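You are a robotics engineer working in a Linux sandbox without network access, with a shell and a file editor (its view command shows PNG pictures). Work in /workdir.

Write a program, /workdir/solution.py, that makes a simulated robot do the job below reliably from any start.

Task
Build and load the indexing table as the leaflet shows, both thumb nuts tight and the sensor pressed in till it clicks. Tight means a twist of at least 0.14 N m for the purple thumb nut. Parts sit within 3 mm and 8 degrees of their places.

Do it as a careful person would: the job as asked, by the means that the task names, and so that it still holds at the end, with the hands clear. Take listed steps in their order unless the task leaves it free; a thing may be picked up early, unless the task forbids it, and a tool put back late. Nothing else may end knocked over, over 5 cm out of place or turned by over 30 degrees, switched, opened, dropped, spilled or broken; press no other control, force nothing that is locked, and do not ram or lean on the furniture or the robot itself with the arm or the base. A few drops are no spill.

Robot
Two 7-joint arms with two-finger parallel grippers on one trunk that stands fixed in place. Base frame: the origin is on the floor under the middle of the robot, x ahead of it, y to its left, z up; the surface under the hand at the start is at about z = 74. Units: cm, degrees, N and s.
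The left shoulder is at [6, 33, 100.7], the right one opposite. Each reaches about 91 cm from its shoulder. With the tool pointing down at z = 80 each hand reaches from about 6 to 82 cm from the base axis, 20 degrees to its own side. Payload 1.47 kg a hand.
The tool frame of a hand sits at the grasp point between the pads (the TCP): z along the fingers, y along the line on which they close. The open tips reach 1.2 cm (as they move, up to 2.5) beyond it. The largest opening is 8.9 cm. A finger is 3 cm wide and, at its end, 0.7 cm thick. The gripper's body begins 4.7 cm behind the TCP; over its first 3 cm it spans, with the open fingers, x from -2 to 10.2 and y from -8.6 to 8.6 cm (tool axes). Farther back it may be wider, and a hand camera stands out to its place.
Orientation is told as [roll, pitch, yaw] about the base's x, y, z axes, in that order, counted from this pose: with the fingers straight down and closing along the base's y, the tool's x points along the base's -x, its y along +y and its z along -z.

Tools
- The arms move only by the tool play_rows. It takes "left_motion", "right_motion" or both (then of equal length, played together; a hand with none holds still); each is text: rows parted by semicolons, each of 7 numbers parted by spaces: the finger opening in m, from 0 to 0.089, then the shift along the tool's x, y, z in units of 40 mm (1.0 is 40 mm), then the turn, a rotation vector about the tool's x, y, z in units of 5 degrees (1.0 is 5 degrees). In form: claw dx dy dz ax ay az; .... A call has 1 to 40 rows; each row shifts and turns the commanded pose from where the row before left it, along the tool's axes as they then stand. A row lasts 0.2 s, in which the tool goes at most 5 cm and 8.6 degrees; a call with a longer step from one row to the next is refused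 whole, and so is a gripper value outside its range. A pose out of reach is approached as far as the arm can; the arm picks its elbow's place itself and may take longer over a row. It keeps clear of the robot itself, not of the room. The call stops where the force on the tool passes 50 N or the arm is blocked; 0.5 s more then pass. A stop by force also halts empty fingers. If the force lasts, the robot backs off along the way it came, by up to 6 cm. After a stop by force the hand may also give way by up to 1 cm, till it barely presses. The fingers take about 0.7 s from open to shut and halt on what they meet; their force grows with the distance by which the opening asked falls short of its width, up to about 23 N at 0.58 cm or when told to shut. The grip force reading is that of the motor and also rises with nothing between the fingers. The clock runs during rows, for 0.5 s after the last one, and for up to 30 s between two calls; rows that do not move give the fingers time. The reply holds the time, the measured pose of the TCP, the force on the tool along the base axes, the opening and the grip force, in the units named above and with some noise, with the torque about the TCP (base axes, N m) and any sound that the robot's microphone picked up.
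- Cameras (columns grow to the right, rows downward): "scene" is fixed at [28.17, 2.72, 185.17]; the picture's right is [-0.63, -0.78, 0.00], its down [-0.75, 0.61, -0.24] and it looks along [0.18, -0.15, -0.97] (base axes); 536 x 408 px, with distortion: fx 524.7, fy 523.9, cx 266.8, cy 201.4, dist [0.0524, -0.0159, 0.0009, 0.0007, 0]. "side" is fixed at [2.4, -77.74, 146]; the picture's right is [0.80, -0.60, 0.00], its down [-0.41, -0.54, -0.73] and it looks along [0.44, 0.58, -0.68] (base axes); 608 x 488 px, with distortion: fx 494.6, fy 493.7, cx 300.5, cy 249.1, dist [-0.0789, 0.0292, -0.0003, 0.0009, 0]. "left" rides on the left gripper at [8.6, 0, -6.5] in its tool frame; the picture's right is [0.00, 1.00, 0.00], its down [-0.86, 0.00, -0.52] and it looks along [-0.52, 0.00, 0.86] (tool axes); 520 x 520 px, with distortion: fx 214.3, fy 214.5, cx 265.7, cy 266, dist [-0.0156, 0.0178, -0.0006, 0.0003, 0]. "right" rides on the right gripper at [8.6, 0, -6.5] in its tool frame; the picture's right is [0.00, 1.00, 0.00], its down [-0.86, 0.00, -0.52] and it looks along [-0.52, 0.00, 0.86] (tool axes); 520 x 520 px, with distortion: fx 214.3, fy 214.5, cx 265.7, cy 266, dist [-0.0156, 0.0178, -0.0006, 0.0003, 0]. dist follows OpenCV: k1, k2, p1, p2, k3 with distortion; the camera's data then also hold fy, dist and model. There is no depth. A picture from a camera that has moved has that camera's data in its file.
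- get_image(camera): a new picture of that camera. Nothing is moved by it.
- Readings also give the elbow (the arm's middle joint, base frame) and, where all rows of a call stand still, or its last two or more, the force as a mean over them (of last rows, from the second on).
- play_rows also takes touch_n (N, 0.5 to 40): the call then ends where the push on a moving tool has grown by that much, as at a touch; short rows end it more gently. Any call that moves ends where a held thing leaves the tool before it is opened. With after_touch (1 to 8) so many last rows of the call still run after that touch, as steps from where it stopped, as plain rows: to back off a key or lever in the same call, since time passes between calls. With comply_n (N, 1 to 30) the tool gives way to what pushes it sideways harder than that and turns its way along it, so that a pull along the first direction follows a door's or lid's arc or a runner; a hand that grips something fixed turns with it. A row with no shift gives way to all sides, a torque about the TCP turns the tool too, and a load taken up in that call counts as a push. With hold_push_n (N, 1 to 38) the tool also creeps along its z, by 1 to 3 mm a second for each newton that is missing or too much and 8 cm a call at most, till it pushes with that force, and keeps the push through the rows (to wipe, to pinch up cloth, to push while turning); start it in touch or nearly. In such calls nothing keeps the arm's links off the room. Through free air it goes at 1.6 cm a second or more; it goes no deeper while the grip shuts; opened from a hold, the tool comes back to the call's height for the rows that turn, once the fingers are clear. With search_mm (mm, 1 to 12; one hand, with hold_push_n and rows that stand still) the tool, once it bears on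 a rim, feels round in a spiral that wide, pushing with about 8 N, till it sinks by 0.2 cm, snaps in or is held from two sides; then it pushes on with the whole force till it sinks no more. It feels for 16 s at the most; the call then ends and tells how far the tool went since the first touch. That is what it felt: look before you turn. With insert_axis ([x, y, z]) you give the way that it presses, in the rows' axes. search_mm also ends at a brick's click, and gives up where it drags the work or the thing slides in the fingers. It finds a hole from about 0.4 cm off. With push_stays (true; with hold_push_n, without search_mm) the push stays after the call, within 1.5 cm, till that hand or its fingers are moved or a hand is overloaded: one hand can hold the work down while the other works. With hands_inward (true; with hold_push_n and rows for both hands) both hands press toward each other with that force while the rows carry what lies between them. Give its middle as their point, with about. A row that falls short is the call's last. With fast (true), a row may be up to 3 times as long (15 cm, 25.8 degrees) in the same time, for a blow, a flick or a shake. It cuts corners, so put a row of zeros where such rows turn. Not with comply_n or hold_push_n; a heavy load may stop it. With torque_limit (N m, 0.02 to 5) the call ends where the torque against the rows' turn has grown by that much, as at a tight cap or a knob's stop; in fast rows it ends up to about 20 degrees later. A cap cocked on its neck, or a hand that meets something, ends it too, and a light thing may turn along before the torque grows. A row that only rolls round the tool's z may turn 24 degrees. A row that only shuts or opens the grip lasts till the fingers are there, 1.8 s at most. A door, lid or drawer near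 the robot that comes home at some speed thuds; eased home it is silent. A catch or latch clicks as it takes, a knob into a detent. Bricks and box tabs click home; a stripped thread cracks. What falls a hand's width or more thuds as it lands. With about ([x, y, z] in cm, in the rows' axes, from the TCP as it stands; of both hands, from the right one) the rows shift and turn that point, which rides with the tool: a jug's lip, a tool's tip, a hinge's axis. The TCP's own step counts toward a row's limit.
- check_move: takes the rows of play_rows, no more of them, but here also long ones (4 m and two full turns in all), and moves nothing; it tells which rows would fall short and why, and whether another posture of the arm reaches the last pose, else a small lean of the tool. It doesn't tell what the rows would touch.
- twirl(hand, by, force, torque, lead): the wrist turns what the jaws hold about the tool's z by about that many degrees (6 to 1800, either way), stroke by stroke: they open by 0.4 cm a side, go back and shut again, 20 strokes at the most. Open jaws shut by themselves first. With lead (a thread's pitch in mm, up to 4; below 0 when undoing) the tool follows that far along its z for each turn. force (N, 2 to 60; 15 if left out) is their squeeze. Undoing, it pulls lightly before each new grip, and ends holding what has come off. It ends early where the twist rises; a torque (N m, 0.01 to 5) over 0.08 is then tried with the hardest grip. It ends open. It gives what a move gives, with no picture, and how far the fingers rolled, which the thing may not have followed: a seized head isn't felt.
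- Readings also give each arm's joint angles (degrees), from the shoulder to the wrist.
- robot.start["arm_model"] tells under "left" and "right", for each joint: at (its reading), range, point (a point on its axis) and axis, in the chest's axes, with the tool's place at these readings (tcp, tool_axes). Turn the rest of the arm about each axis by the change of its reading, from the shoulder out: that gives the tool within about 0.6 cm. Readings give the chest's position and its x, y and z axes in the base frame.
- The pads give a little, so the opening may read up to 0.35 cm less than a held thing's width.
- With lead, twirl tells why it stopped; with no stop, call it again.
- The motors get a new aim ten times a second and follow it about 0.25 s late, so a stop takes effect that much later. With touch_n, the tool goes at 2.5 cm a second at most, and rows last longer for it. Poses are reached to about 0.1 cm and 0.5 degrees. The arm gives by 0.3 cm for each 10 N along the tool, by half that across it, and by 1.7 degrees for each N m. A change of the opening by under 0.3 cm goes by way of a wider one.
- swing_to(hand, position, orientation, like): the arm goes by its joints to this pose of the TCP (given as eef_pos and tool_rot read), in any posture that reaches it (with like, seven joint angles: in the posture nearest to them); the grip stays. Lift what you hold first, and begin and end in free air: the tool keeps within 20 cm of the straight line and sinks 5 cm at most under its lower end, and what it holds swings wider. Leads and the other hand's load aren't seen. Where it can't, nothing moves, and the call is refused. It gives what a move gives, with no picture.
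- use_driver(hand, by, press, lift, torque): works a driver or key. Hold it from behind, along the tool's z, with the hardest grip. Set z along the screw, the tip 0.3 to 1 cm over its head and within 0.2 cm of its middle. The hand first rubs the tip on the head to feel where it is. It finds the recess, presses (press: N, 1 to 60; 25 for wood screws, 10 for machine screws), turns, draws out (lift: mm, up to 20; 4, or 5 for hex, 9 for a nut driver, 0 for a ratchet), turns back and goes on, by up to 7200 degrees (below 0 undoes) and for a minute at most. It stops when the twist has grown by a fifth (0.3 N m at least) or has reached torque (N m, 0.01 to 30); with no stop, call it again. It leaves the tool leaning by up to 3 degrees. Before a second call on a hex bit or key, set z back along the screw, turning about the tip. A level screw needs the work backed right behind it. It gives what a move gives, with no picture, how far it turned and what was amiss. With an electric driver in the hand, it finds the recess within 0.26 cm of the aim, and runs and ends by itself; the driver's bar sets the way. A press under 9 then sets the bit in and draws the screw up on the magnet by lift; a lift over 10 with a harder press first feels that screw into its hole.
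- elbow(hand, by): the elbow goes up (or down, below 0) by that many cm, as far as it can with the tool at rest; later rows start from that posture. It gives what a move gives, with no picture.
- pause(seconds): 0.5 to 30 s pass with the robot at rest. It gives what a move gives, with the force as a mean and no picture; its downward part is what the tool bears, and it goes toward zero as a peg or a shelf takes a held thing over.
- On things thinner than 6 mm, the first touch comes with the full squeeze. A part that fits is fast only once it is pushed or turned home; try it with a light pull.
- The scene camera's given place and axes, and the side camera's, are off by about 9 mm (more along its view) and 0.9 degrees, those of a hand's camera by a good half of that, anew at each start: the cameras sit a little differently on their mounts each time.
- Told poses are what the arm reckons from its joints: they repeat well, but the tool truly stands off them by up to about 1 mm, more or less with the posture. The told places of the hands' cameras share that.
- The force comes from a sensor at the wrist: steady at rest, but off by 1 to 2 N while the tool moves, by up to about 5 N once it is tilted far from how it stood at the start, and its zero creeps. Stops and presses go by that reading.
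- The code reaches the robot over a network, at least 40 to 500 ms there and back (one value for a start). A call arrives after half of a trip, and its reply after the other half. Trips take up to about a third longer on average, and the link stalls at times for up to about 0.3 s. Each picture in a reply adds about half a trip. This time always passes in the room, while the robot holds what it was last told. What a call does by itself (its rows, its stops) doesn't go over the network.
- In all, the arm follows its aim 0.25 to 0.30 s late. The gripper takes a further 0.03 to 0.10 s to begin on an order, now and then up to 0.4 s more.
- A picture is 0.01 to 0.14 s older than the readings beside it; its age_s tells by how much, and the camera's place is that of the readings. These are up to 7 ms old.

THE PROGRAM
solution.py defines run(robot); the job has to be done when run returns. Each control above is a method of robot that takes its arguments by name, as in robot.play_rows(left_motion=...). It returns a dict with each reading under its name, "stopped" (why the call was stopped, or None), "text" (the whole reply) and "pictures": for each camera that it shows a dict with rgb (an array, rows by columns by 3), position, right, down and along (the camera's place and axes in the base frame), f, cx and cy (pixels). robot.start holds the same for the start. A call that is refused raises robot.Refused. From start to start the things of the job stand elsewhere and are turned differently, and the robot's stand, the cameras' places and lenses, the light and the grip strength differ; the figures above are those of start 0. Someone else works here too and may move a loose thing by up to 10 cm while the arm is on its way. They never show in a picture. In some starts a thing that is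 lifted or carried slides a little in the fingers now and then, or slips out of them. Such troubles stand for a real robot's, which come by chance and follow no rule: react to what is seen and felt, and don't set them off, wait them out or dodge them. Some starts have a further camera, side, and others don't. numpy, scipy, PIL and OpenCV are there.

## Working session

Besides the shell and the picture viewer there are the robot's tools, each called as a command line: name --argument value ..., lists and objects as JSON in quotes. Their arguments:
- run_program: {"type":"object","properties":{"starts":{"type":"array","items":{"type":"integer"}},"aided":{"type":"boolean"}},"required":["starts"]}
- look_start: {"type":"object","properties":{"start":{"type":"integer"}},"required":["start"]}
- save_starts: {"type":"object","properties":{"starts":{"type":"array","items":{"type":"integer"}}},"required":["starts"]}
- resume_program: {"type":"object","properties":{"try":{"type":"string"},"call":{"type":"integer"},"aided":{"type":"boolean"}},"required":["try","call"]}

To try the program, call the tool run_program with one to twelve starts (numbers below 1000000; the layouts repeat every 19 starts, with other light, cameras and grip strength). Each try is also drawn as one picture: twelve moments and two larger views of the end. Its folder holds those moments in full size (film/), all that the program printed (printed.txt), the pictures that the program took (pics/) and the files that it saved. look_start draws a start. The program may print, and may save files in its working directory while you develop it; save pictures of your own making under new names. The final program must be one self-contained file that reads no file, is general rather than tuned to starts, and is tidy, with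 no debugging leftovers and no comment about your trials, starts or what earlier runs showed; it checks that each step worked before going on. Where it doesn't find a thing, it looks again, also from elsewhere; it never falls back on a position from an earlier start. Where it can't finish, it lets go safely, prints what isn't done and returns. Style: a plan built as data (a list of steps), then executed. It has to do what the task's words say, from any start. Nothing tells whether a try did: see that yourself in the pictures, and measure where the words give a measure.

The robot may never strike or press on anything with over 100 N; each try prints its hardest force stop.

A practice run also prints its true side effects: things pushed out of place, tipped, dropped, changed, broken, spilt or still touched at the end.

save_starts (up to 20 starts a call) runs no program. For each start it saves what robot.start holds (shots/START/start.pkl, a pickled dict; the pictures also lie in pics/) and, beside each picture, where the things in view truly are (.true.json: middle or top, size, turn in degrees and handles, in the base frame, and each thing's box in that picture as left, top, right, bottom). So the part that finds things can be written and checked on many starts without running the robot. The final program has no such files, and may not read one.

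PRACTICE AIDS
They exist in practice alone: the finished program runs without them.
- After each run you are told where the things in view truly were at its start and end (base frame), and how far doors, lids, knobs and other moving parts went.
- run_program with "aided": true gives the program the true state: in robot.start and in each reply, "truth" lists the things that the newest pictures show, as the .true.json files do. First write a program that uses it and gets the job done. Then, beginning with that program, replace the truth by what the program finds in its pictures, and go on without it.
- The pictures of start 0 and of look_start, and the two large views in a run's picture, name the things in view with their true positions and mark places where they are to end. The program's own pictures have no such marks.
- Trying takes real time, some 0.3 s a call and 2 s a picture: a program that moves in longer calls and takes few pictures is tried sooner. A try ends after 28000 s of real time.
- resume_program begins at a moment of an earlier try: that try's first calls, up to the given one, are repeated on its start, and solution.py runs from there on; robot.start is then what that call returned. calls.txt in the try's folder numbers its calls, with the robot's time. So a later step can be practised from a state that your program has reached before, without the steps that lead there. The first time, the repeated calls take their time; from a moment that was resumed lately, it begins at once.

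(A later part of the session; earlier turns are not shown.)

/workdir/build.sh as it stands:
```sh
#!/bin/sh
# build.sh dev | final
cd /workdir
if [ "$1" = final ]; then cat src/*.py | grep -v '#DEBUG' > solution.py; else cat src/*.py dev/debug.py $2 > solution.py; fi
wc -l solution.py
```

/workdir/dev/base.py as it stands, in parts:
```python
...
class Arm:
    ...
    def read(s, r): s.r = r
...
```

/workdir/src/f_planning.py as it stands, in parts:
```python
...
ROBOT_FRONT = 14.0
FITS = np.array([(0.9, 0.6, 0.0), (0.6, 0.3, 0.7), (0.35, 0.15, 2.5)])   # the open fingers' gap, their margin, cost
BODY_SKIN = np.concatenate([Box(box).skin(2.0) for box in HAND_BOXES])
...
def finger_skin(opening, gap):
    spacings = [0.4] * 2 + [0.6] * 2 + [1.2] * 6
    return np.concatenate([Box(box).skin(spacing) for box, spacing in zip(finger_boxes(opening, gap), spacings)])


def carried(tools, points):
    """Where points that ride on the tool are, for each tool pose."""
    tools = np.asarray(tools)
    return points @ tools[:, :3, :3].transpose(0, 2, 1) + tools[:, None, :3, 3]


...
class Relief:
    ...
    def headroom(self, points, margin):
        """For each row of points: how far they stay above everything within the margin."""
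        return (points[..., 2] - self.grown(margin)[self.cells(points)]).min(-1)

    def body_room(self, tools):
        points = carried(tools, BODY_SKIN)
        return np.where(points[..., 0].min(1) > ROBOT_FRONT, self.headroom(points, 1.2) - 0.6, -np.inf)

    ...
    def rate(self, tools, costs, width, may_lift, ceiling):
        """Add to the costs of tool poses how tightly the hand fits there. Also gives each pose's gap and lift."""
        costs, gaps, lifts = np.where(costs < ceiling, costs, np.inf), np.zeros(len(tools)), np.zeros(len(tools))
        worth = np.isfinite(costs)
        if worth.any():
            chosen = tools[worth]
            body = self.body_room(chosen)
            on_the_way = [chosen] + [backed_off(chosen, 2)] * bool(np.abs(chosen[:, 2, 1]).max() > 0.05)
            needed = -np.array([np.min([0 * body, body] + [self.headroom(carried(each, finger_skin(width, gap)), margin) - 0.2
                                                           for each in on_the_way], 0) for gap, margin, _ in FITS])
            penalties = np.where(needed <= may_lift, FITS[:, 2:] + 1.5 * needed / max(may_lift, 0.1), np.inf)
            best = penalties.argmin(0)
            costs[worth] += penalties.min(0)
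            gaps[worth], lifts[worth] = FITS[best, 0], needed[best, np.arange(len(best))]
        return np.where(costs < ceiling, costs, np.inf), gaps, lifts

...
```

```bash
cd /workdir; python - <<'E'
import re
p='src/f_planning.py'; s=open(p).read()
s=s.replace("body = self.body_room(chosen)\n","body = np.minimum(self.body_room(chosen), 0)\n")
s=s.replace("""np.min([0 * body, body] + [self.headroom(carried(each, finger_skin(width, gap)), margin) - 0.2
                                                           for each in on_the_way], 0)""","""np.min([body] + [self.headroom(carried(each, finger_skin(width, gap)), margin) - 0.2
                                                 for each in on_the_way], 0)""")
s=s.replace("FITS = np.array([(0.9, 0.6, 0.0), (0.6, 0.3, 0.7), (0.35, 0.15, 2.5)])   # the open fingers' gap, their margin, cost","FITS = np.array([(0.9, 0.6, 0), (0.6, 0.3, 0.7), (0.6, 0.15, 2), (0.35, 0.15, 3)])   # open fingers' gap, margin, cost")
open(p,'w').write(s)
E
./build.sh dev; (for i in $(seq 1 20); do sleep 30; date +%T; top -bn1 | head -12 | tail -6; done > /tmp/top.txt 2>&1 &)
```

```text
1649 solution.py
```

run_program --starts '[19,24,26]'

```text
start 19: the program ran to its end; ended at 1409 s after 438 calls; force stops 0; side effects: none; picture: runs/015_start19/film.png
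truly, at the start (base frame, cm): spindle plate middle [52.3, -11.4, 80.2], turned -90.0 degrees; brass bush middle [33.6, -3.7, 76.0], turned 148.0 degrees; brass bush middle [66.3, -3.1, 74.8], turned -159.0 degrees; orange drive wheel middle [61.1, 13.5, 77.4], turned -160.0 degrees; white star wheel middle [41.7, 27.7, 77.3], turned 167.0 degrees; round table plate middle [48.9, -41.4, 76.5], turned 39.0 degrees; blue nest cup middle [65.8, -29.8, 75.6], turned -168.0 degrees; blue nest cup middle [38.2, -15.8, 76.3], turned -123.0 degrees; blue nest cup middle [66.3, -24.2, 75.1], turned 15.0 degrees; blue nest cup middle [36.5, -23.2, 76.3], turned -100.0 degrees; red test slug middle [33.4, -45.2, 76.4], turned -117.0 degrees; black test slug middle [34.6, -55.0, 75.5], turned -176.0 degrees; yellow test slug middle [34.9, -36.8, 76.4], turned 51.0 degrees; purple thumb nut middle [35.8, 10.9, 75.9], turned -114.0 degrees; purple thumb nut middle [39.1, 0.8, 75.9], turned -75.0 degrees; green-headed sensor middle [66.5, -38.8, 78.6], turned -120.0 degrees
truly, at the end (base frame, cm): spindle plate middle [52.3, -11.4, 80.2], turned -90.0 degrees; brass bush middle [52.3, -17.5, 77.2], turned 128.0 degrees; brass bush middle [52.3, -9.0, 77.2], turned 16.0 degrees; orange drive wheel middle [52.3, -18.5, 80.2], turned -88.0 degrees; white star wheel middle [52.3, -8.9, 80.1], turned -91.0 degrees; round table plate middle [52.3, -8.9, 82.7], turned -92.0 degrees; blue nest cup middle [48.2, -8.8, 82.6], turned -156.0 degrees; blue nest cup middle [52.5, -4.7, 82.6], turned 170.0 degrees; blue nest cup middle [52.2, -13.1, 82.6], turned -43.0 degrees; blue nest cup middle [56.5, -9.1, 82.6], turned -78.0 degrees; red test slug middle [52.5, -4.6, 83.8], turned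 99.0 degrees; black test slug middle [34.6, -55.0, 75.5], turned -176.0 degrees; yellow test slug middle [34.9, -36.8, 76.4], turned 51.0 degrees; purple thumb nut middle [52.3, -9.0, 84.8], turned -118.0 degrees; purple thumb nut middle [52.3, -17.5, 83.3], turned -120.0 degrees; green-headed sensor middle [66.5, -38.8, 78.6], turned -120.0 degrees
Stopped: the black slug has moved. Not done: black slug, yellow slug, sensor.
143 pictures 1544 s [black slug: the black slug has moved] [black slug: the black slug has moved] [black slug: the black slug has moved] [black slug: the black slug has moved] [black slug: the black slug has moved] [black slug: the black slug has moved] [black slug: the black slug has moved] [black slug: the black slug has moved] [black slug: the black slug has moved]

start 24: the program ran to its end; ended at 544 s after 208 calls; force stops 0; side effects: none; picture: runs/015_start24/film.png
truly, at the start (base frame, cm): spindle plate middle [49.1, 0.0, 80.2], turned 97.0 degrees; brass bush middle [40.4, 27.2, 76.0], turned 4.0 degrees; brass bush middle [34.8, -10.4, 76.0], turned 7.0 degrees; orange drive wheel middle [52.4, 35.7, 77.4], turned -144.0 degrees; white star wheel middle [32.8, 39.0, 77.3], turned 12.0 degrees; round table plate middle [47.9, -34.4, 76.5], turned 18.0 degrees; blue nest cup middle [29.0, -2.0, 76.3], turned 179.0 degrees; blue nest cup middle [34.5, -36.6, 76.3], turned -108.0 degrees; blue nest cup middle [25.3, -24.8, 76.3], turned -3.0 degrees; blue nest cup middle [26.7, -15.3, 76.3], turned 85.0 degrees; red test slug middle [30.6, -27.4, 76.4], turned -117.0 degrees; black test slug middle [37.8, -20.1, 76.4], turned -103.0 degrees; yellow test slug middle [34.1, -1.5, 76.4], turned -168.0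 degrees; purple thumb nut middle [28.6, -7.4, 75.9], turned 40.0 degrees; purple thumb nut middle [30.9, 27.7, 75.9], turned 86.0 degrees; green-headed sensor middle [43.2, -17.8, 79.8], turned 53.0 degrees
truly, at the end (base frame, cm): spindle plate middle [49.1, 0.0, 80.2], turned 97.0 degrees; brass bush middle [49.3, -2.4, 77.2], turned -156.0 degrees; brass bush middle [48.3, 6.0, 77.2], turned -84.0 degrees; orange drive wheel middle [48.2, 7.1, 80.2], turned 97.0 degrees; white star wheel middle [49.4, -2.4, 80.1], turned 98.0 degrees; round table plate middle [49.4, -2.4, 82.7], turned 8.0 degrees; blue nest cup middle [29.0, -2.0, 76.3], turned 179.0 degrees; blue nest cup middle [34.5, -36.6, 76.3], turned -108.0 degrees; blue nest cup middle [25.3, -24.8, 76.3], turned -3.0 degrees; blue nest cup middle [26.7, -15.3, 76.3], turned 85.0 degrees; red test slug middle [30.6, -27.4, 76.4], turned -117.0 degrees; black test slug middle [37.8, -20.1, 76.4], turned -103.0 degrees; yellow test slug middle [34.1, -1.5, 76.4], turned -168.0 degrees; purple thumb nut middle [28.6, -7.4, 75.9], turned 40.0 degrees; purple thumb nut middle [30.9, 27.7, 75.9], turned 86.0 degrees; green-headed sensor middle [43.2, -17.8, 79.8], turned 53.0 degrees
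Stopped: the right arm fell short of its aim. Not done: nut on the tall spindle, nut on the short spindle, cup by the sensor, cup at the back, cup by the label, cup by the drive wheel, red slug, black slug, yellow slug, sensor.
65 pictures 423 s [bush on the tall spindle: stopped in row 6 (left hand): the held thing left the tool; the comman] [nut on the tall spindle: the right arm fell short of its aim] [nut on the tall spindle: the right arm fell short of its aim] [nut on the tall spindle: the right arm fell short of its aim] [nut on the tall spindle: the right arm fell short of its aim] [nut on the tall spindle: the right arm fell short of its aim] [nut on the tall spindle: the right arm fell short of its aim] [nut on the tall spindle: the right arm fell short of its aim] [nut on the tall spindle: the right arm fell short of its aim] [nut on the tall spindle: the right arm fell short of its aim]

start 26: the program ran to its end; ended at 1626 s after 513 calls; force stops 0; side effects: none; picture: runs/015_start26/film.png
truly, at the start (base frame, cm): spindle plate middle [52.3, -6.4, 80.2], turned -90.0 degrees; brass bush middle [65.7, -18.0, 75.0], turned 89.0 degrees; brass bush middle [67.2, 12.8, 74.8], turned 163.0 degrees; orange drive wheel middle [59.4, 29.2, 77.4], turned 69.0 degrees; white star wheel middle [38.4, 30.5, 77.3], turned -100.0 degrees; round table plate middle [64.2, -40.8, 76.5], turned -82.0 degrees; blue nest cup middle [39.0, 3.5, 76.3], turned -164.0 degrees; blue nest cup middle [43.1, -48.4, 75.4], turned 115.0 degrees; blue nest cup middle [43.6, -34.2, 76.3], turned -81.0 degrees; blue nest cup middle [36.6, -23.0, 76.3], turned -147.0 degrees; red test slug middle [37.7, -42.5, 76.4], turned 171.0 degrees; black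 test slug middle [51.6, -26.2, 76.4], turned -118.0 degrees; yellow test slug middle [33.5, -16.1, 76.4], turned -144.0 degrees; purple thumb nut middle [66.9, -1.2, 74.7], turned -83.0 degrees; purple thumb nut middle [66.1, 17.5, 74.7], turned -39.0 degrees; green-headed sensor middle [68.7, -23.5, 76.8], turned 93.0 degrees
truly, at the end (base frame, cm): spindle plate middle [52.3, -6.4, 80.2], turned -90.0 degrees; brass bush middle [52.3, -4.0, 77.2], turned 37.0 degrees; brass bush middle [52.3, -12.5, 77.2], turned -25.0 degrees; orange drive wheel middle [52.3, -13.5, 80.2], turned -90.0 degrees; white star wheel middle [52.3, -4.0, 80.1], turned 178.0 degrees; round table plate middle [52.3, -4.0, 82.7], turned 177.0 degrees; blue nest cup middle [48.2, -3.7, 82.6], turned 33.0 degrees; blue nest cup middle [52.6, 0.3, 82.6], turned -85.0 degrees; blue nest cup middle [56.6, -4.2, 82.6], turned 166.0 degrees; blue nest cup middle [52.1, -8.2, 82.6], turned -11.0 degrees; red test slug middle [52.7, 0.3, 83.8], turned 151.0 degrees; black test slug middle [48.3, -3.7, 83.8], turned -141.0 degrees; yellow test slug middle [56.7, -4.2, 83.8], turned 91.0 degrees; purple thumb nut middle [52.3, -12.5, 83.3], turned 5.0 degrees; purple thumb nut middle [52.3, -4.0, 84.8], turned 74.0 degrees; green-headed sensor middle [52.4, 4.7, 81.0], turned -90.0 degrees
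The indexing table is built and loaded.
150 pictures 1777 s [drive wheel: stopped in row 6 (left hand): the held thing left the tool; the comman]
```

```bash
cd /workdir; head -30 /tmp/top.txt | cut -c1-100; cut -c1-210 runs/015_start26/log.txt
```

```text
12:41:42
  PID USER      PR  NI    VIRT    RES    SHR S  %CPU  %MEM     TIME+ COMMAND
    1 root      10 -10   65340  13212  10128 S   0.0   0.3   0:17.11 process_a+
    2 root      20   0       0      0      0 S   0.0   0.0   0:00.00 kthreadd
    3 root      20   0       0      0      0 S   0.0   0.0   0:00.00 pool_work+
    4 root       0 -20       0      0      0 I   0.0   0.0   0:00.00 kworker/R+
    5 root       0 -20       0      0      0 I   0.0   0.0   0:00.00 kworker/R+
12:42:12
  PID USER      PR  NI    VIRT    RES    SHR S  %CPU  %MEM     TIME+ COMMAND
    1 root      10 -10   69424  16348  10128 S   0.0   0.4   0:17.30 process_a+
    2 root      20   0       0      0      0 S   0.0   0.0   0:00.00 kthreadd
    3 root      20   0       0      0      0 S   0.0   0.0   0:00.00 pool_work+
    4 root       0 -20       0      0      0 I   0.0   0.0   0:00.00 kworker/R+
    5 root       0 -20       0      0      0 I   0.0   0.0   0:00.00 kworker/R+
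12:42:42
  PID USER      PR  NI    VIRT    RES    SHR S  %CPU  %MEM     TIME+ COMMAND
 2591 agent     20   0  589820 211316  53500 R  97.2   5.2   0:05.74 python3.13
 2585 agent     20   0  586980 208540  53568 R  82.6   5.1   0:05.02 python3.13
    1 root      10 -10   69428  16368  10128 S   4.9   0.4   0:17.49 process_a+
    2 root      20   0       0      0      0 S   0.0   0.0   0:00.00 kthreadd
    3 root      20   0       0      0      0 S   0.0   0.0   0:00.00 pool_work+
12:43:12
  PID USER      PR  NI    VIRT    RES    SHR S  %CPU  %MEM     TIME+ COMMAND
 2585 agent     20   0  893452 514980  53888 R  91.6  12.6   0:24.17 python3.13
 2591 agent     20   0  898684 520148  53756 R  48.2  12.7   0:25.53 python3.13
 2595 agent     20   0  899036 520412  53952 R  48.2  12.8   0:22.29 python3.13
    1 root      10 -10   68860  15792  10128 S   0.0   0.4   0:17.58 process_a+
    2 root      20   0       0      0      0 S   0.0   0.0   0:00.00 kthreadd
12:43:43
  PID USER      PR  NI    VIRT    RES    SHR S  %CPU  %MEM     TIME+ COMMAND
[87 p14] find drive wheel [0.75] [58.9  28.33 75.5 ] 0.0 69.37 2.75
[87 p14] find table plate [0.82] [ 64.27 -40.7   75.6 ] 0.0 8.46 0.63
[87 p14] find star wheel [0.85] [38.28 30.49 76.3 ] 0.0 79.8 0.63
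[87 p14] find cup by the sensor [0.74] [ 43.18 -48.23  75.36] 21.67 -85.1 2.18
[87 p14] find cup at the back [0.75] [ 43.68 -34.3   76.1 ] 0.0 13.99 0.59
[87 p14] find cup by the label [0.81] [38.84  3.48 76.23] 0.55 16.14 0.71
[87 p14] find cup by the drive wheel [0.71] [ 36.54 -23.19  76.1 ] 0.0 31.21 0.7
[87 p14] find sensor [0.61, 0.61, 0.26] [ 71.82 -23.15  77.59] 75.95 90.64 3.85
[87 p14] find red slug [0.83] [ 37.73 -42.58  76.4 ] 0.0 -73.65 0.64
[87 p14] find black slug [0.46, 0.37, 0.39] [ 51.73 -26.28  76.4 ] 0.0 23.76 1.4
[87 p14] find yellow slug [0.77] [ 33.37 -16.19  76.4 ] 0.0 30.18 0.82
[87 p14] find nut on the tall spindle [0.68] [66.01 17.64 74.75] 0.0 -144.87 0.79
[87 p14] find nut on the short spindle [0.61] [66.9  -1.11 74.75] 0.0 -137.07 0.58
[87 p14] find bush on the tall spindle [0.7] [ 65.68 -17.93  75.12] 86.51 1.91 0.56
[87 p14] find bush on the short spindle [0.9] [67.12 12.98 74.8 ] 0.0 137.45 0.53
[87 p14] cams 0.73 [-0.48  0.18 -0.16] [ 0.28  0.19 -0.21] [ 0.04 -0.16 -1.07] [-0.35  0.55  0.26] 
[87 p14] ===== bush on the tall spindle 77
[129 p17] find bush on the tall spindle [0.83] [ 65.68 -17.99  75.1 ] 87.41 -1.72 0.32
[129 p17] move bush on the tall spindle right RELAY 15.16 pitch 90 leans 3 60 gaps 0.6 0.9 lift 0.24 held [-1.3  -0.    1.85] 1.62
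[141 p18] last look [-0.01 -0.03 -0.  ] 0.77 1.0
[148 p19] gripped 2.2 [ 0.1  -0.06 -0.04] [-0.19 -0.01 -0.01] 0.64
[192 p22] find bush on the tall spindle [0.63] [44.4  15.74 76.  ] 0.0 61.51 0.42
[192 p22] move bush on the tall spindle left final 2.23 pitch 0 leans 0 0 gaps 0.9 0.9 lift 1.9 held [ 0.5 -0.   2.8] 0.78
[205 p23] last look [-0.01 -0.06  0.  ] 0.85 1.0
[212 p24] gripped 2.16 [0.06 0.02 0.09] [-0.1   0.02 -0.  ] 0.7
[220 p25] load [0.   0.   0.01] [-0.06  0.   -0.  ] 0.74
[220 p25] plate [-0.02 -0.07 -0.  ] -89.91 0.81
[230 p25]  at [0.06 0.06 1.51] 1.83 None
[230 p25]  at [0.06 0.06 1.51] 1.83 None
[230 p25]  at [0.06 0.06 1.51] 1.83 None
[230 p25]  at [0.06 0.06 1.51] 1.83 None
[230 p25]  at [0.06 0.06 1.51] 1.83 None
[230 p25]  at [0.06 0.06 1.51] 1.83 None
[234 p26] seated [-0.01  0.02 -0.02] [-0.07 -0.24  0.05] 0.71
[234 p26] ===== bush on the short spindle 167
[246 p29] find bush on the short spindle [0.87] [67.13 12.83 74.8 ] 0.0 49.74 0.27
[246 p29] move bush on the short spindle left final 2.55 pitch 0 leans 0 0 gaps 0.9 0.6 lift 0.1 held [-0.  -0.   3.1] 0.78
[254 p30] last look [-0.05 -0.07  0.  ] 0.83 1.0
[261 p31] gripped 2.2 [0.02 0.06 0.09] [-0.11  0.01 -0.  ] 0.57
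[276 p32] load [-0.01  0.01 -0.03] [-0.02 -0.05 -0.  ] 0.74
[276 p32] plate [0.   0.13 0.  ] -89.86 0.75
[284 p32]  at [0.05 0.11 3.48] 0 stopped in row 25 (left hand): the force on the to
[284 p33] load [-0.    0.    0.01] [-0.01 -0.   -0.  ] 0.71
[284 p33]  at [0.05 0.1  3.49] 0 stopped in row 25 (left hand): the force on the to
[292 p33]  at [ 0.07  0.18 -0.09] 0 stopped in row 5 (left hand): it sank and bears ag
[292 p33]  at [ 0.07  0.18 -0.09] 0 stopped in row 5 (left hand): it sank and bears ag
[292 p33]  at [ 0.07  0.18 -0.09] 0 stopped in row 5 (left hand): it sank and bears ag
[292 p33]  at [ 0.07  0.18 -0.09] 0 stopped in row 5 (left hand): it sank and bears ag
[296 p34] seated [ 0.1  -0.03  0.1 ] [0.03 0.31 0.02] 0.86
[296 p34] ===== drive wheel 231
[310 p37] find drive wheel [0.69] [58.96 28.26 75.5 ] 0.0 69.15 0.15
[310 p37] move drive wheel left final 0.73 pitch 0 leans 0 0 gaps 0.9 0.9 lift -0.0 held [-0.   -0.    4.43] 2.34
[323 p38] last look [-0.03  0.03  0.  ] 0.77 0.96
[330 p39] gripped 2.81 [0.12 0.01 0.12] [-0.03  0.02 -0.  ] 0.68
[332 p39] TROUBLE stopped in row 6 (left hand): the held thing left the tool; the commanded pose is now the measured one [  3.1  21.8   2.1 112.9  -1.   45.2  89.8]
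[348 p42] find drive wheel [0.8] [58.96 28.46 75.5 ] 0.0 69.89 0.51
[348 p42] move drive wheel left final 0.73 pitch 0 leans 0 0 gaps 0.9 0.9 lift -0.0 held [-0.   -0.    4.43] 2.09
[360 p43] last look [ 0.   -0.02  0.  ] 0.75 0.97
[367 p44] gripped 2.81 [0.02 0.05 0.13] [-0.06  0.02 -0.  ] 0.67
[380 p45] load [-0.   -0.    0.09] [0.01 0.08 0.17] 0.69
[380 p45] plate [-0.09 -0.04 -0.  ] -89.84 0.96
[392 p45]  at [0.06 0.05 0.02] 0 stopped in row 3 (left hand): the force on the too
[392 p45]  at [0.06 0.05 0.02] 0 stopped in row 3 (left hand): the force on the too
[392 p45]  at [0.06 0.05 0.02] 0 stopped in row 3 (left hand): the force on the too
[392 p45]  at [0.06 0.05 0.02] 0 stopped in row 3 (left hand): the force on the too
[392 p45]  at [0.06 0.05 0.02] 0 stopped in row 3 (left hand): the force on the too
[392 p45]  at [0.06 0.05 0.02] 0 stopped in row 3 (left hand): the force on the too
[396 p46] seated [0.01 0.07 0.04] [0.17 0.07 0.12] 0.8
[396 p46] ===== star wheel 305
[412 p49] find star wheel [0.81] [38.35 30.49 76.3 ] 0.0 79.86 0.12
[412 p49] move star wheel left final 1.12 pitch 0 leans 0 0 gaps 0.9 0.9 lift -0.0 held [-0.   -0.    4.26] 0.4
[421 p50] last look [-0.01 -0.    0.  ] 0.85 0.93
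[428 p51] gripped 3.16 [0.04 0.05 0.01] [-0.09  0.02 -0.  ] 0.75
[438 p52] load [ 0.01 -0.02  0.06] [-0.08  0.05 -0.  ] 0.75
[438 p52] plate [ 0.08 -0.03  0.  ] -89.7 0.85
[438 p52]   drive wheel 0.01 0.84
[448 p52]  at [ 0.03  0.04 -0.02] 0.06 stopped in row 40 (left hand): the force on the to
[448 p52]  at [ 0.03  0.04 -0.02] 0.06 stopped in row 40 (left hand): the force on the to
[448 p52]  at [ 0.03  0.04 -0.02] 0.06 stopped in row 40 (left hand): the force on the to
[448 p52]  at [ 0.03  0.04 -0.02] 0.06 stopped in row 40 (left hand): the force on the to
[448 p52]  at [ 0.03  0.04 -0.02] 0.06 stopped in row 40 (left hand): the force on the to
[448 p52]  at [ 0.03  0.04 -0.02] 0.06 stopped in row 40 (left hand): the force on the to
[453 p53] seated [-0.04  0.03 -0.  ] [-0.21 -0.1   0.45] 0.79
[453 p53] ===== table plate 346
[474 p56] find table plate [0.8] [ 64.2  -40.78  75.6 ] 0.0 8.41 0.11
[474 p56] move table plate right final 0.62 pitch 0 leans 0 0 gaps 0.9 0.9 lift -0.0 held [-0.   -0.    3.51] 0.14
[484 p57] last look [-0.02 -0.06  0.  ] 0.71 0.59
[491 p58] gripped 3.08 [ 0.01 -0.05 -0.  ] [ 0.07  0.   -0.  ] 0.56
[501 p59] load [ 0.02 -0.03  0.12] [ 0.32  0.12 -0.13] 0.78
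[501 p59] plate [ 0.1  -0.02  0.  ] -89.57 0.72
[501 p59]   drive wheel 0.04 0.69
[501 p59]   star wheel 0.38 0.88
[512 p59]  at [0.04 0.06 0.15] 0.12 stopped in row 40 (right hand): the force on the t
[512 p59]  at [0.04 0.06 0.15] 0.12 stopped in row 40 (right hand): the force on the t
[512 p59]  at [0.04 0.06 0.15] 0.12 stopped in row 40 (right hand): the force on the t
[512 p59]  at [0.04 0.06 0.15] 0.12 stopped in row 40 (right hand): the force on the t
[512 p59]  at [0.04 0.06 0.15] 0.12 stopped in row 40 (right hand): the force on the t
[512 p59]  at [0.04 0.06 0.15] 0.12 stopped in row 40 (right hand): the force on the t
[516 p60] seated [0.06 0.09 0.14] [-0.15  0.13  0.01] 0.78
[516 p60] ===== nut on the tall spindle 392
[540 p63] find nut on the tall spindle [0.68] [66.02 17.53 74.75] 0.0 -84.74 0.35
[540 p63] move nut on the tall spindle left RELAY 6.49 pitch 0 leans 0 0 gaps 0.9 0.9 lift -0.0 held [-1.   -0.    2.74] 1.07
[549 p64] last look [-0.07 -0.06  0.  ] 0.75 1.0
[556 p65] gripped 2.48 [-0.08  0.09  0.12] [-0.03  0.04 -0.  ] 0.67
[591 p68] find nut on the tall spindle [0.69] [37.07 13.84 75.95] 0.0 -115.9 0.3
[591 p68] move nut on the tall spindle left final 0.89 pitch 0 leans 0 0 gaps 0.9 0.9 lift -0.0 held [ 0.   -0.    2.74] 0.17
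[600 p69] last look [0.05 0.16 0.  ] 0.72 1.0
[607 p70] gripped 2.48 [-0.08 -0.01  0.11] [-0.19  0.03 -0.  ] 0.59
[616 p71] load [-0.   -0.    0.05] [0.04 0.01 0.  ] 0.58
[616 p71] plate [-0.1   0.03  0.  ] -89.8 0.72
[616 p71]   drive wheel 0.19 0.82
[616 p71]   table plate 0.63 0.64
[621 p71]  at [-0.03  0.03  0.99] 0.85 stopped in row 14 (left hand): the force on the to
[621 p71]  at [-0.03  0.03  0.99] 0.85 stopped in row 14 (left hand): the force on the to
[621 p71]  at [-0.03  0.03  0.99] 0.85 stopped in row 14 (left hand): the force on the to
[621 p71]  at [-0.03  0.03  0.99] 0.85 stopped in row 14 (left hand): the force on the to
[621 p71]  at [-0.03  0.03  0.99] 0.85 stopped in row 14 (left hand): the force on the to
[621 p71]  at [-0.03  0.03  0.99] 0.85 stopped in row 14 (left hand): the force on the to
[670 p71] twirl 720.0 None [-0.07 -0.08  0.89] -16.2
[720 p71] twirl 720.0 None [-0.09 -0.08  0.7 ] -15.5
[771 p71] twirl 720.0 None [-0.03 -0.08  0.58] -15.3
[787 p71] twirl 111.0 the twist at the wrist rose to the torque asked for [-0.02  0.1   0.6 ] -101.7
[787 p72] seated [-0.02 -0.01  0.27] [-0.26 -0.25  0.13] 0.66
[792 p72] twist 0.01 -0.01 stopped in row 5 (left hand): the torque grew by the amount asked; the commanded pose is now the measured one [0.1, -0.2, 0.5]
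[797 p73] seated [ 0.   -0.06  0.25] [0.42 0.18 0.04] 0.67
[797 p73] ===== nut on the short spindle 690
[809 p76] find nut on the short spindle [0.68] [66.86 -1.24 74.75] 0.0 92.35 0.28
[809 p76] move nut on the short spindle left final 5.55 pitch 0 leans 0 0 gaps 0.35 0.9 lift -0.0 held [ 0.   -0.    2.74] 0.24
[819 p77] last look [-0.03 -0.03  0.  ] 0.71 1.0
[826 p78] gripped 2.48 [-0.13  0.02  0.22] [-0.09 -0.01 -0.  ] 0.65
[844 p79] load [-0.    0.01 -0.  ] [-0.03 -0.04 -0.  ] 0.66
[844 p79] plate [0.03 0.07 0.  ] -90.09 0.56
[844 p79]   drive wheel 0.54 0.7
[844 p79]   table plate 0.79 0.65
[849 p79]  at [0.12 0.09 0.81] 0.85 stopped in row 14 (left hand): the force on the to
[849 p79]  at [0.12 0.09 0.81] 0.85 stopped in row 14 (left hand): the force on the to
[849 p79]  at [0.12 0.09 0.81] 0.85 stopped in row 14 (left hand): the force on the to
[849 p79]  at [0.12 0.09 0.81] 0.85 stopped in row 14 (left hand): the force on the to
[849 p79]  at [0.12 0.09 0.81] 0.85 stopped in row 14 (left hand): the force on the to
[849 p79]  at [0.12 0.09 0.81] 0.85 stopped in row 14 (left hand): the force on the to
[897 p79] twirl 720.0 None [0.12 0.03 0.65] -121.8
[946 p79] twirl 720.0 None [0.11 0.09 0.54] -122.1
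[995 p79] twirl 720.0 None [ 0.12 -0.01  0.42] -121.7
[1007 p79] twirl 2.0 the twist at the wrist rose to the torque asked for [0.11 0.01 0.42] -129.8
[1007 p80] seated [ 0.06 -0.1   0.28] [ 0.76 -0.14  0.04] 0.67
[1016 p80] twist 0.02 0.0 stopped in row 13 (left hand): the torque grew by the amount asked; the commanded pose is now the measured one [0.2, -0.3, 0.3]
[1021 p81] seated [ 0.05 -0.1   0.26] [ 0.51 -0.21 -0.11] 0.78
[1021 p81] ===== cup by the sensor 978
[1049 p84] find cup by the sensor [0.82] [ 43.09 -48.27  75.18] 16.11 -88.32 0.44
[1049 p84] move cup by the sensor right final 1.04 pitch 0 leans 16 0 gaps 0.9 0.9 lift -0.0 held [ 0.   -0.    3.42] 0.47
[1059 p85] last look [-0.02 -0.07  0.  ] 0.74 0.84
[1066 p86] gripped 3.69 [0.02 0.01 0.06] [-0.1   0.01  0.03] 0.67
[1081 p87] load [-0.   -0.    0.01] [ 0.2  -0.04 -0.  ] 0.62
[1081 p87] plate [ 0.11 -0.16  0.  ] -89.8 0.59
[1081 p87]   drive wheel 0.64 0.75
[1081 p87]   table plate 0.66 0.72
[1087 p87]  at [-0.01  0.07  0.05] 0 stopped in row 18 (right hand): the force on the t
[1087 p87]  at [-0.01  0.07  0.05] 0 stopped in row 18 (right hand): the force on the t
[1087 p87]  at [-0.01  0.07  0.05] 0 stopped in row 18 (right hand): the force on the t
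[1087 p87]  at [-0.01  0.07  0.05] 0 stopped in row 18 (right hand): the force on the t
[1087 p87]  at [-0.01  0.07  0.05] 0 stopped in row 18 (right hand): the force on the t
[1087 p87]  at [-0.01  0.07  0.05] 0 stopped in row 18 (right hand): the force on the t
[1091 p88] seated [-0.05  0.12 -0.08] [-0.4  -0.19 -0.2 ] 0.79
[1091 p88] ===== cup at the back 1067
[1106 p91] find cup at the back [0.8] [ 43.55 -34.18  76.1 ] 0.0 112.38 0.6
[1106 p91] move cup at the back right final 0.83 pitch 0 leans 0 0 gaps 0.9 0.9 lift -0.0 held [ 0.   -0.    3.42] 0.74
[1120 p92] last look [ 0.04 -0.03 -0.  ] 0.76 1.0
[1127 p93] gripped 3.6 [ 0.11 -0.01 -0.06] [-0.02 -0.01  0.  ] 0.68
[1139 p94] load [ 0.   -0.    0.03] [-0.    0.06  0.  ] 0.61
[1139 p94] plate [-0.09  0.01  0.  ] -89.66 0.58
[1139 p94]   drive wheel 0.07 0.61
[1139 p94]   table plate -0.09 0.75
[1145 p94]  at [0.03 0.07 0.52] 0.09 stopped in row 13 (right hand): the force on the t
[1145 p95] load [ 0.    0.   -0.01] [-0.01  0.04  0.  ] 0.57
[1145 p95]  at [0.03 0.07 0.51] 0.08 stopped in row 13 (right hand): the force on the t
[1157 p95]  at [ 0.27 -0.15  0.  ] 0.08 stopped in row 5 (right hand): it sank and bears a
[1157 p95]  at [ 0.27 -0.15  0.  ] 0.08 stopped in row 5 (right hand): it sank and bears a
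[1157 p95]  at [ 0.27 -0.15  0.  ] 0.08 stopped in row 5 (right hand): it sank and bears a
[1157 p95]  at [ 0.27 -0.15  0.  ] 0.08 stopped in row 5 (right hand): it sank and bears a
[1161 p96] seated [ 0.19 -0.05  0.08] [0.4  0.25 0.32] 0.7
[1161 p96] ===== cup by the label 1199
[1174 p99] find cup by the label [0.81] [39.03  3.52 76.1 ] 0.0 172.38 0.61
[1174 p99] move cup by the label right final 0.83 pitch 0 leans 0 0 gaps 0.9 0.9 lift -0.0 held [ 0.   -0.    3.42] 0.73
[1182 p100] last look [ 0.   -0.03 -0.  ] 0.72 1.0
[1189 p101] gripped 3.69 [ 0.02  0.02 -0.04] [-0.04 -0.01  0.  ] 0.68
[1202 p102] load [-0.   -0.    0.02] [-0.06 -0.08  0.  ] 0.7
[1202 p102] plate [0.   0.02 0.  ] -89.66 0.52
[1202 p102]   drive wheel 0.31 0.72
[1202 p102]   table plate -3.65 0.57
[1208 p102]  at [-0.02  0.01  0.6 ] 0.06 stopped in row 13 (right hand): the force on the t
[1208 p103] load [-0.    0.    0.02] [-0.06 -0.01  0.  ] 0.53
[1208 p103]  at [-0.02  0.01  0.63] 0.09 stopped in row 13 (right hand): the force on the t
[1211 p103]  at [-0.07 -0.01 -0.05] 0.09 stopped in row 5 (right hand): it sank and bears a
[1211 p103]  at [-0.07 -0.01 -0.05] 0.09 stopped in row 5 (right hand): it sank and bears a
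[1211 p103]  at [-0.07 -0.01 -0.05] 0.09 stopped in row 5 (right hand): it sank and bears a
[1211 p103]  at [-0.07 -0.01 -0.05] 0.09 stopped in row 5 (right hand): it sank and bears a
[1214 p104] seated [ 0.02  0.05 -0.04] [ 0.17  0.25 -0.17] 0.73
[1214 p104] ===== cup by the drive wheel 1290
[1226 p107] find cup by the drive wheel [0.78] [ 36.58 -22.98  76.1 ] 0.0 -95.03 0.39
[1226 p107] move cup by the drive wheel right final 1.44 pitch 0 leans 0 0 gaps 0.9 0.9 lift -0.0 held [-0.   -0.    3.42] 0.83
[1234 p108] last look [ 0.04 -0.02 -0.  ] 0.76 1.0
[1241 p109] gripped 3.69 [ 0.03 -0.01 -0.06] [-0.04 -0.    0.  ] 0.64
[1258 p110] load [-0.    0.   -0.02] [-0.06  0.02 -0.  ] 0.6
[1258 p110] plate [0.   0.04 0.  ] -89.96 0.61
[1258 p110]   drive wheel 0.4 0.88
[1258 p110]   table plate -2.79 0.83
[1264 p110]  at [ 0.    0.02 -0.03] 0.04 stopped in row 19 (right hand): the force on the t
[1264 p110]  at [ 0.    0.02 -0.03] 0.04 stopped in row 19 (right hand): the force on the t
[1264 p110]  at [ 0.    0.02 -0.03] 0.04 stopped in row 19 (right hand): the force on the t
[1264 p110]  at [ 0.    0.02 -0.03] 0.04 stopped in row 19 (right hand): the force on the t
[1264 p110]  at [ 0.    0.02 -0.03] 0.04 stopped in row 19 (right hand): the force on the t
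[1264 p110]  at [ 0.    0.02 -0.03] 0.04 stopped in row 19 (right hand): the force on the t
[1268 p111] seated [0.02 0.04 0.04] [ 0.01 -0.01  0.04] 0.7
[1268 p111] ===== red slug 1374
[1282 p114] find red slug [0.87] [ 37.7  -42.51  76.4 ] 0.0 138.57 0.36
[1282 p114] move red slug right final 1.93 pitch 0 leans 0 0 gaps 0.9 0.9 lift -0.0 held [-0.   -0.    3.92] 4.07
[1301 p115] last look [-0.03 -0.01  0.  ] 0.8 1.0
[1308 p116] gripped 2.96 [ 0.04 -0.02 -0.04] [ 0.    0.01 -0.  ] 0.63
[1318 p117] load [ 0.    0.   -0.22] [-0.04  0.03 -0.  ] 0.72
[1318 p117] plate [ 0.07 -0.04 -0.  ] -89.92 0.67
[1318 p117]   drive wheel 0.52 0.82
[1318 p117]   table plate -2.8 0.72
[1325 p117]  at [-0.01  0.07  0.02] 0 stopped in row 22 (right hand): the force on the t
[1325 p117]  at [-0.01  0.07  0.02] 0 stopped in row 22 (right hand): the force on the t
[1325 p117]  at [-0.01  0.07  0.02] 0 stopped in row 22 (right hand): the force on the t
[1325 p117]  at [-0.01  0.07  0.02] 0 stopped in row 22 (right hand): the force on the t
[1325 p117]  at [-0.01  0.07  0.02] 0 stopped in row 22 (right hand): the force on the t
[1325 p117]  at [-0.01  0.07  0.02] 0 stopped in row 22 (right hand): the force on the t
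[1328 p118] seated [-0.13  0.09  0.12] [-0.5  -1.16 -0.35] 0.83
[1328 p118] ===== black slug 1448
[1345 p121] find black slug [0.62] [ 51.56 -26.18  76.4 ] 0.0 35.4 0.25
[1345 p121] move black slug right final 1.52 pitch 0 leans 0 0 gaps 0.9 0.9 lift -0.0 held [ 0.   -0.    3.92] 2.58
[1359 p122] last look [-0.  0.  0.] 0.67 1.0
[1366 p123] gripped 3.0 [0.15 0.01 0.02] [-0.21 -0.   -0.  ] 0.59
[1375 p124] load [ 0.    0.   -0.01] [ 0.01 -0.11  0.  ] 0.72
[1375 p124] plate [-0.01  0.03  0.  ] -89.8 0.61
[1375 p124]   drive wheel 0.28 0.74
[1375 p124]   table plate -2.78 0.49
[1382 p124]  at [-0.02  0.05  0.05] 0 stopped in row 20 (right hand): the force on the t
[1382 p124]  at [-0.02  0.05  0.05] 0 stopped in row 20 (right hand): the force on the t
[1382 p124]  at [-0.02  0.05  0.05] 0 stopped in row 20 (right hand): the force on the t
[1382 p124]  at [-0.02  0.05  0.05] 0 stopped in row 20 (right hand): the force on the t
[1382 p124]  at [-0.02  0.05  0.05] 0 stopped in row 20 (right hand): the force on the t
[1382 p124]  at [-0.02  0.05  0.05] 0 stopped in row 20 (right hand): the force on the t
[1385 p125] seated [-0.03  0.02 -0.04] [ 0.11 -0.26  0.06] 0.66
[1385 p125] ===== yellow slug 1521
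[1397 p128] find yellow slug [0.87] [ 33.48 -16.09  76.4 ] 0.0 107.42 0.31
[1397 p128] move yellow slug right final 2.1 pitch 0 leans 0 0 gaps 0.9 0.9 lift -0.0 held [-0.   -0.    3.92] 3.19
[1407 p129] last look [ 0.02 -0.    0.  ] 0.74 1.0
[1414 p130] gripped 2.92 [ 0.17  0.   -0.1 ] [ 0.11 -0.01 -0.  ] 0.69
[1426 p131] load [ 0.   -0.    0.07] [ 0.   -0.05  0.01] 0.67
[1426 p131] plate [-0.02 -0.05  0.  ] -89.75 0.6
[1426 p131]   drive wheel -0.1 0.62
[1426 p131]   table plate -2.8 0.78
[1432 p131]  at [-0.    0.13  0.08] 0.17 stopped in row 20 (right hand): the force on the t
[1432 p131]  at [-0.    0.13  0.08] 0.17 stopped in row 20 (right hand): the force on the t
[1432 p131]  at [-0.    0.13  0.08] 0.17 stopped in row 20 (right hand): the force on the t
[1432 p131]  at [-0.    0.13  0.08] 0.17 stopped in row 20 (right hand): the force on the t
[1432 p131]  at [-0.    0.13  0.08] 0.17 stopped in row 20 (right hand): the force on the t
[1432 p131]  at [-0.    0.13  0.08] 0.17 stopped in row 20 (right hand): the force on the t
[1436 p132] seated [-0.01  0.05 -0.07] [ 0.18  0.07 -0.24] 0.61
[1436 p132] ===== sensor 1591
[1447 p135] find sensor [0.67] [ 71.91 -23.52  77.27] 77.65 89.57 0.7
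[1447 p135] move sensor right RELAY 13.59 pitch 90 leans 12 0 gaps 0.9 0.9 lift -0.0 held [-4.8  -0.    1.85] 2.54
[1461 p136] last look [-0.03 -0.06  0.  ] 0.67 0.99
[1468 p137] gripped 2.2 [ 0.15 -0.16  0.21] [-0.15  0.02 -0.03] 0.59
[1509 p140] find sensor [0.65] [37.32 17.65 76.68] 90.97 -89.39 0.71
[1509 p140] move sensor right RELAY 9.4 pitch 45 leans 46 45 gaps 0.9 0.9 lift -0.0 held [ 3.39 -0.    5.69] 1.59
[1519 p141] last look [-0.13 -0.05 -0.  ] 0.67 1.0
[1526 p142] gripped 2.2 [-0.08  0.04 -0.11] [0.05 0.07 0.05] 0.57
[1568 p145] find sensor [0.67] [38.28 13.14 83.  ] 0.0 91.08 0.72
[1568 p145] move sensor right final 0.27 pitch 0 leans 0 0 gaps 0.9 0.9 lift -0.0 held [ 0.   -0.    8.72] 0.41
[1581 p146] last look [-0.02 -0.03  0.  ] 0.64 1.0
[1588 p147] gripped 3.0 [ 0.    0.02 -0.01] [-0.09  0.01 -0.  ] 0.63
[1604 p148] load [-0.   -0.    0.04] [0.09 0.03 0.01] 0.75
[1604 p148] plate [0.09 0.03 0.  ] -89.94 0.51
[1604 p148]   drive wheel -0.1 0.0
[1604 p148]   table plate -2.82 0.46
[1610 p148]  at [-0.09 -0.12  0.93] 0.06 stopped in row 13 (right hand): the force on the t
[1610 p149] load [-0.   -0.    0.01] [ 0.1   0.01 -0.  ] 0.84
[1610 p149]  at [-0.09 -0.12  0.95] 0.07 stopped in row 13 (right hand): the force on the t
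[1613 p149]  at [-0.09 -0.14  0.1 ] 0.07 stopped in row 5 (right hand): it sank and bears a
[1613 p149]  at [-0.09 -0.14  0.1 ] 0.07 stopped in row 5 (right hand): it sank and bears a
[1613 p149]  at [-0.09 -0.14  0.1 ] 0.07 stopped in row 5 (right hand): it sank and bears a
[1613 p149]  at [-0.09 -0.14  0.1 ] 0.07 stopped in row 5 (right hand): it sank and bears a
[1617 p150] seated [-0.03 -0.06  0.06] [ 0.28  0.07 -0.13] 0.84
```

View /workdir/runs/015_start26/film.png

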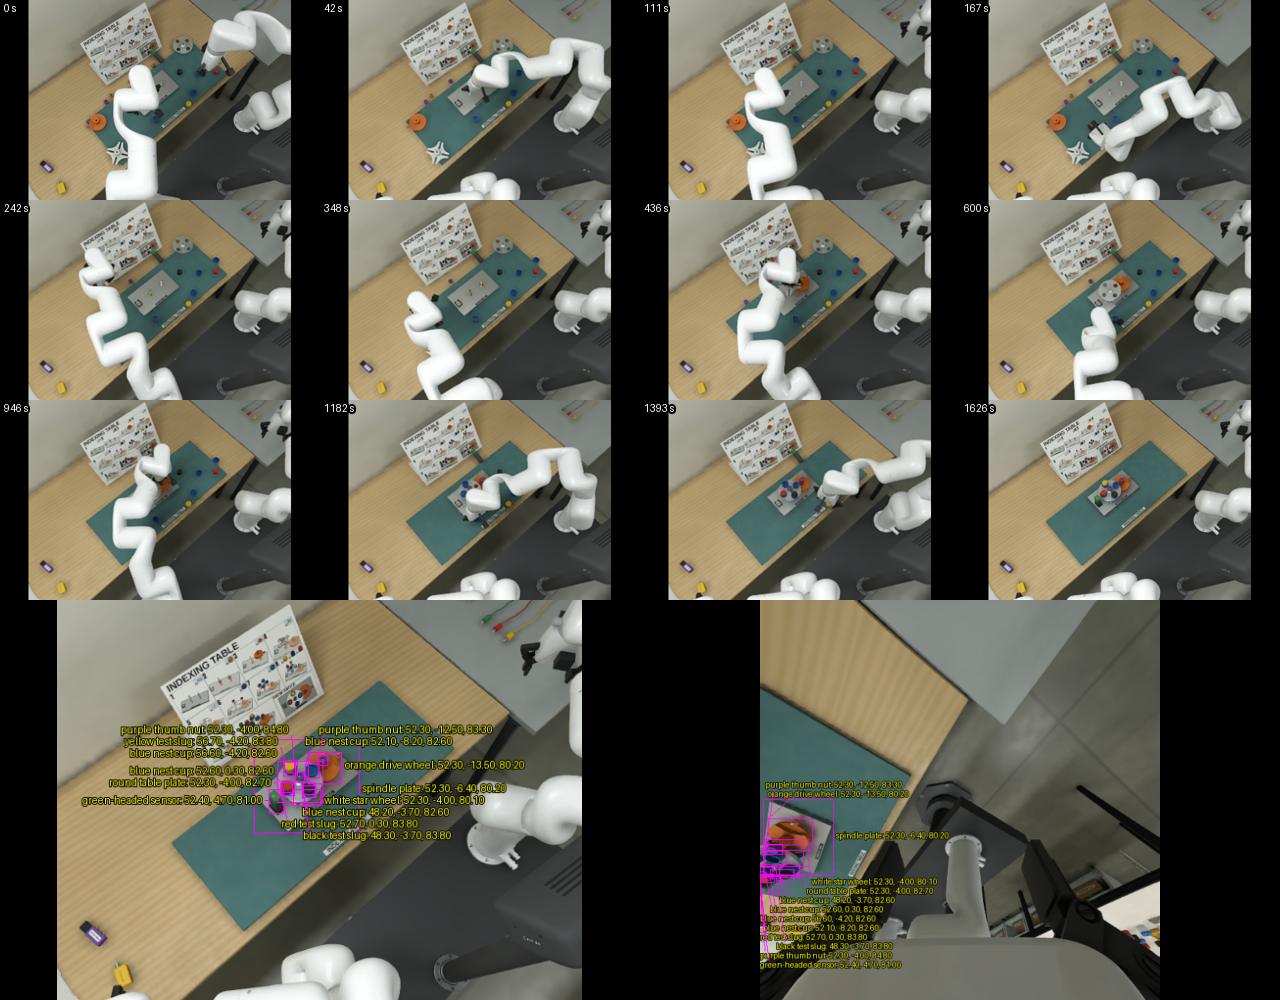

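```bash
cd /workdir; cat > dev/lg.sh <<'E'
#!/bin/sh
# lg.sh run_dir from_pattern count
uniq /workdir/runs/$1/log.txt | sed -n "/===== $2/,\$p" | head -${3:-40} | cut -c1-190
E
chmod +x dev/lg.sh; head -16 runs/015_start19/log.txt; dev/lg.sh 015_start19 "black slug" 12; echo; dev/lg.sh 015_start24 "nut on the tall" 14; grep -n "" runs/015_start24/calls.txt | sed -n '168,180p' | cut -c1-260
```

```text
[87 p14] find drive wheel [0.8] [62.06 13.86 75.5 ] 0.0 -160.01 2.76
[87 p14] find table plate [0.79] [ 48.95 -41.49  75.6 ] 0.0 39.04 0.58
[87 p14] find star wheel [0.87] [41.77 27.77 76.3 ] 0.0 76.69 0.62
[87 p14] find cup by the sensor [0.76] [ 38.21 -15.78  76.1 ] 0.0 -70.68 2.32
[87 p14] find cup at the back [0.8] [ 36.49 -23.24  76.1 ] 0.0 14.86 0.68
[87 p14] find cup by the label [0.76] [ 65.72 -29.87  75.51] 38.57 10.66 0.63
[87 p14] find cup by the drive wheel [0.78] [ 66.38 -24.21  74.9 ] 0.0 -31.45 0.65
[87 p14] find sensor [0.6, 0.17, 0.62] [ 66.5  -38.74  81.8 ] 0.0 59.62 4.47
[87 p14] find red slug [0.85] [ 33.4  -45.23  76.4 ] 0.0 -7.47 0.83
[87 p14] find black slug [0.47, 0.34, 0.33] [ 34.59 -55.09  75.4 ] 90.13 -86.94 1.54
[87 p14] find yellow slug [0.82] [ 34.91 -36.79  76.4 ] 0.0 -23.15 0.72
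[87 p14] find nut on the tall spindle [0.72] [35.83 10.96 75.95] 0.0 8.74 0.79
[87 p14] find nut on the short spindle [0.67] [39.12  0.9  75.95] 0.0 -22.23 0.49
[87 p14] find bush on the tall spindle [0.86] [66.43 -3.04 74.8 ] 0.0 126.53 0.47
[87 p14] find bush on the short spindle [0.68] [33.61 -3.64 76.  ] 0.0 40.3 0.65
[87 p14] cams 0.77 [-0.08  0.19 -0.69] [-0.1   0.64 -0.06] [ 0.12 -0.19 -0.1 ] [-0.39  0.09 -0.07] 
[1151 p107] ===== black slug 1264
[1164 p110] find black slug [0.47, 0.47, 0.15, 0.16] [ 34.68 -54.96  75.57] 89.79 -87.69 0.98
[1164 p110] move black slug right RELAY 9.02 pitch 60 leans 30 30 gaps 0.9 0.9 lift -0.0 held [-1.04 -0.    2.42] 1.01
[1175 p111] last look [-0.04 -0.05  0.  ] 0.76 0.0
[1175 p111] TROUBLE the black slug has moved [-16.4  15.6 -33.4 128.   28.4  67.2  19.3]
[1191 p114] find black slug [0.43, 0.43, 0.18, np.float64(-0.78)] [ 34.62 -55.    75.52] 89.2 -86.09 1.0
[1191 p114] move black slug right RELAY 9.12 pitch 60 leans 29 30 gaps 0.9 0.9 lift -0.0 held [-1.04 -0.    2.57] 1.08
[1202 p115] last look [0.   0.04 0.  ] 0.73 0.0
[1202 p115] TROUBLE the black slug has moved [-15.7  15.1 -33.6 128.3  27.3  66.5  18.6]
[1218 p118] find black slug [0.43, 0.43, 0.22, 0.14] [ 34.64 -54.99  75.51] 89.25 -86.32 0.94
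[1218 p118] move black slug right RELAY 9.12 pitch 60 leans 29 30 gaps 0.9 0.9 lift -0.0 held [-1.04 -0.    2.57] 1.07
[1229 p119] last look [0.   0.06 0.  ] 0.7 0.0

[469 p55] ===== nut on the tall spindle 373
[483 p57] TROUBLE the right arm fell short of its aim [ 53.   38.   28.9  82.  -19.3  65.3 -18.8]
[490 p58] TROUBLE the right arm fell short of its aim [ 53.4  39.   28.8  80.2 -19.4  65.6 -19. ]
[496 p59] TROUBLE the right arm fell short of its aim [ 53.2  39.2  28.9  79.9 -19.1  66.  -19.2]
[503 p60] TROUBLE the right arm fell short of its aim [ 53.4  38.9  28.8  80.4 -19.7  65.5 -18.8]
[510 p61] TROUBLE the right arm fell short of its aim [ 53.2  39.1  28.9  80.1 -19.4  65.8 -19. ]
[516 p62] TROUBLE the right arm fell short of its aim [ 53.2  39.   29.   80.2 -19.5  65.8 -19. ]
[523 p63] TROUBLE the right arm fell short of its aim [ 53.3  39.2  29.   80.  -19.5  65.8 -18.9]
[530 p64] TROUBLE the right arm fell short of its aim [ 53.3  39.1  29.   80.2 -19.6  65.7 -18.8]
[537 p65] TROUBLE the right arm fell short of its aim [ 53.2  39.1  29.   80.  -19.6  65.8 -18.9]
168:168 469.5 s get_image
169:169 474.0 s play_rows
170:170 474.3 s get_image
171:171 477.5 s play_rows
172:172 477.8 s get_image
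173:173 481.7 s play_rows
174:174 482.7 s play_rows
175:175 485.6 s play_rows
176:176 485.9 s get_image
177:177 488.5 s play_rows
178:178 489.5 s play_rows
179:179 492.3 s play_rows
180:180 492.6 s get_image
```

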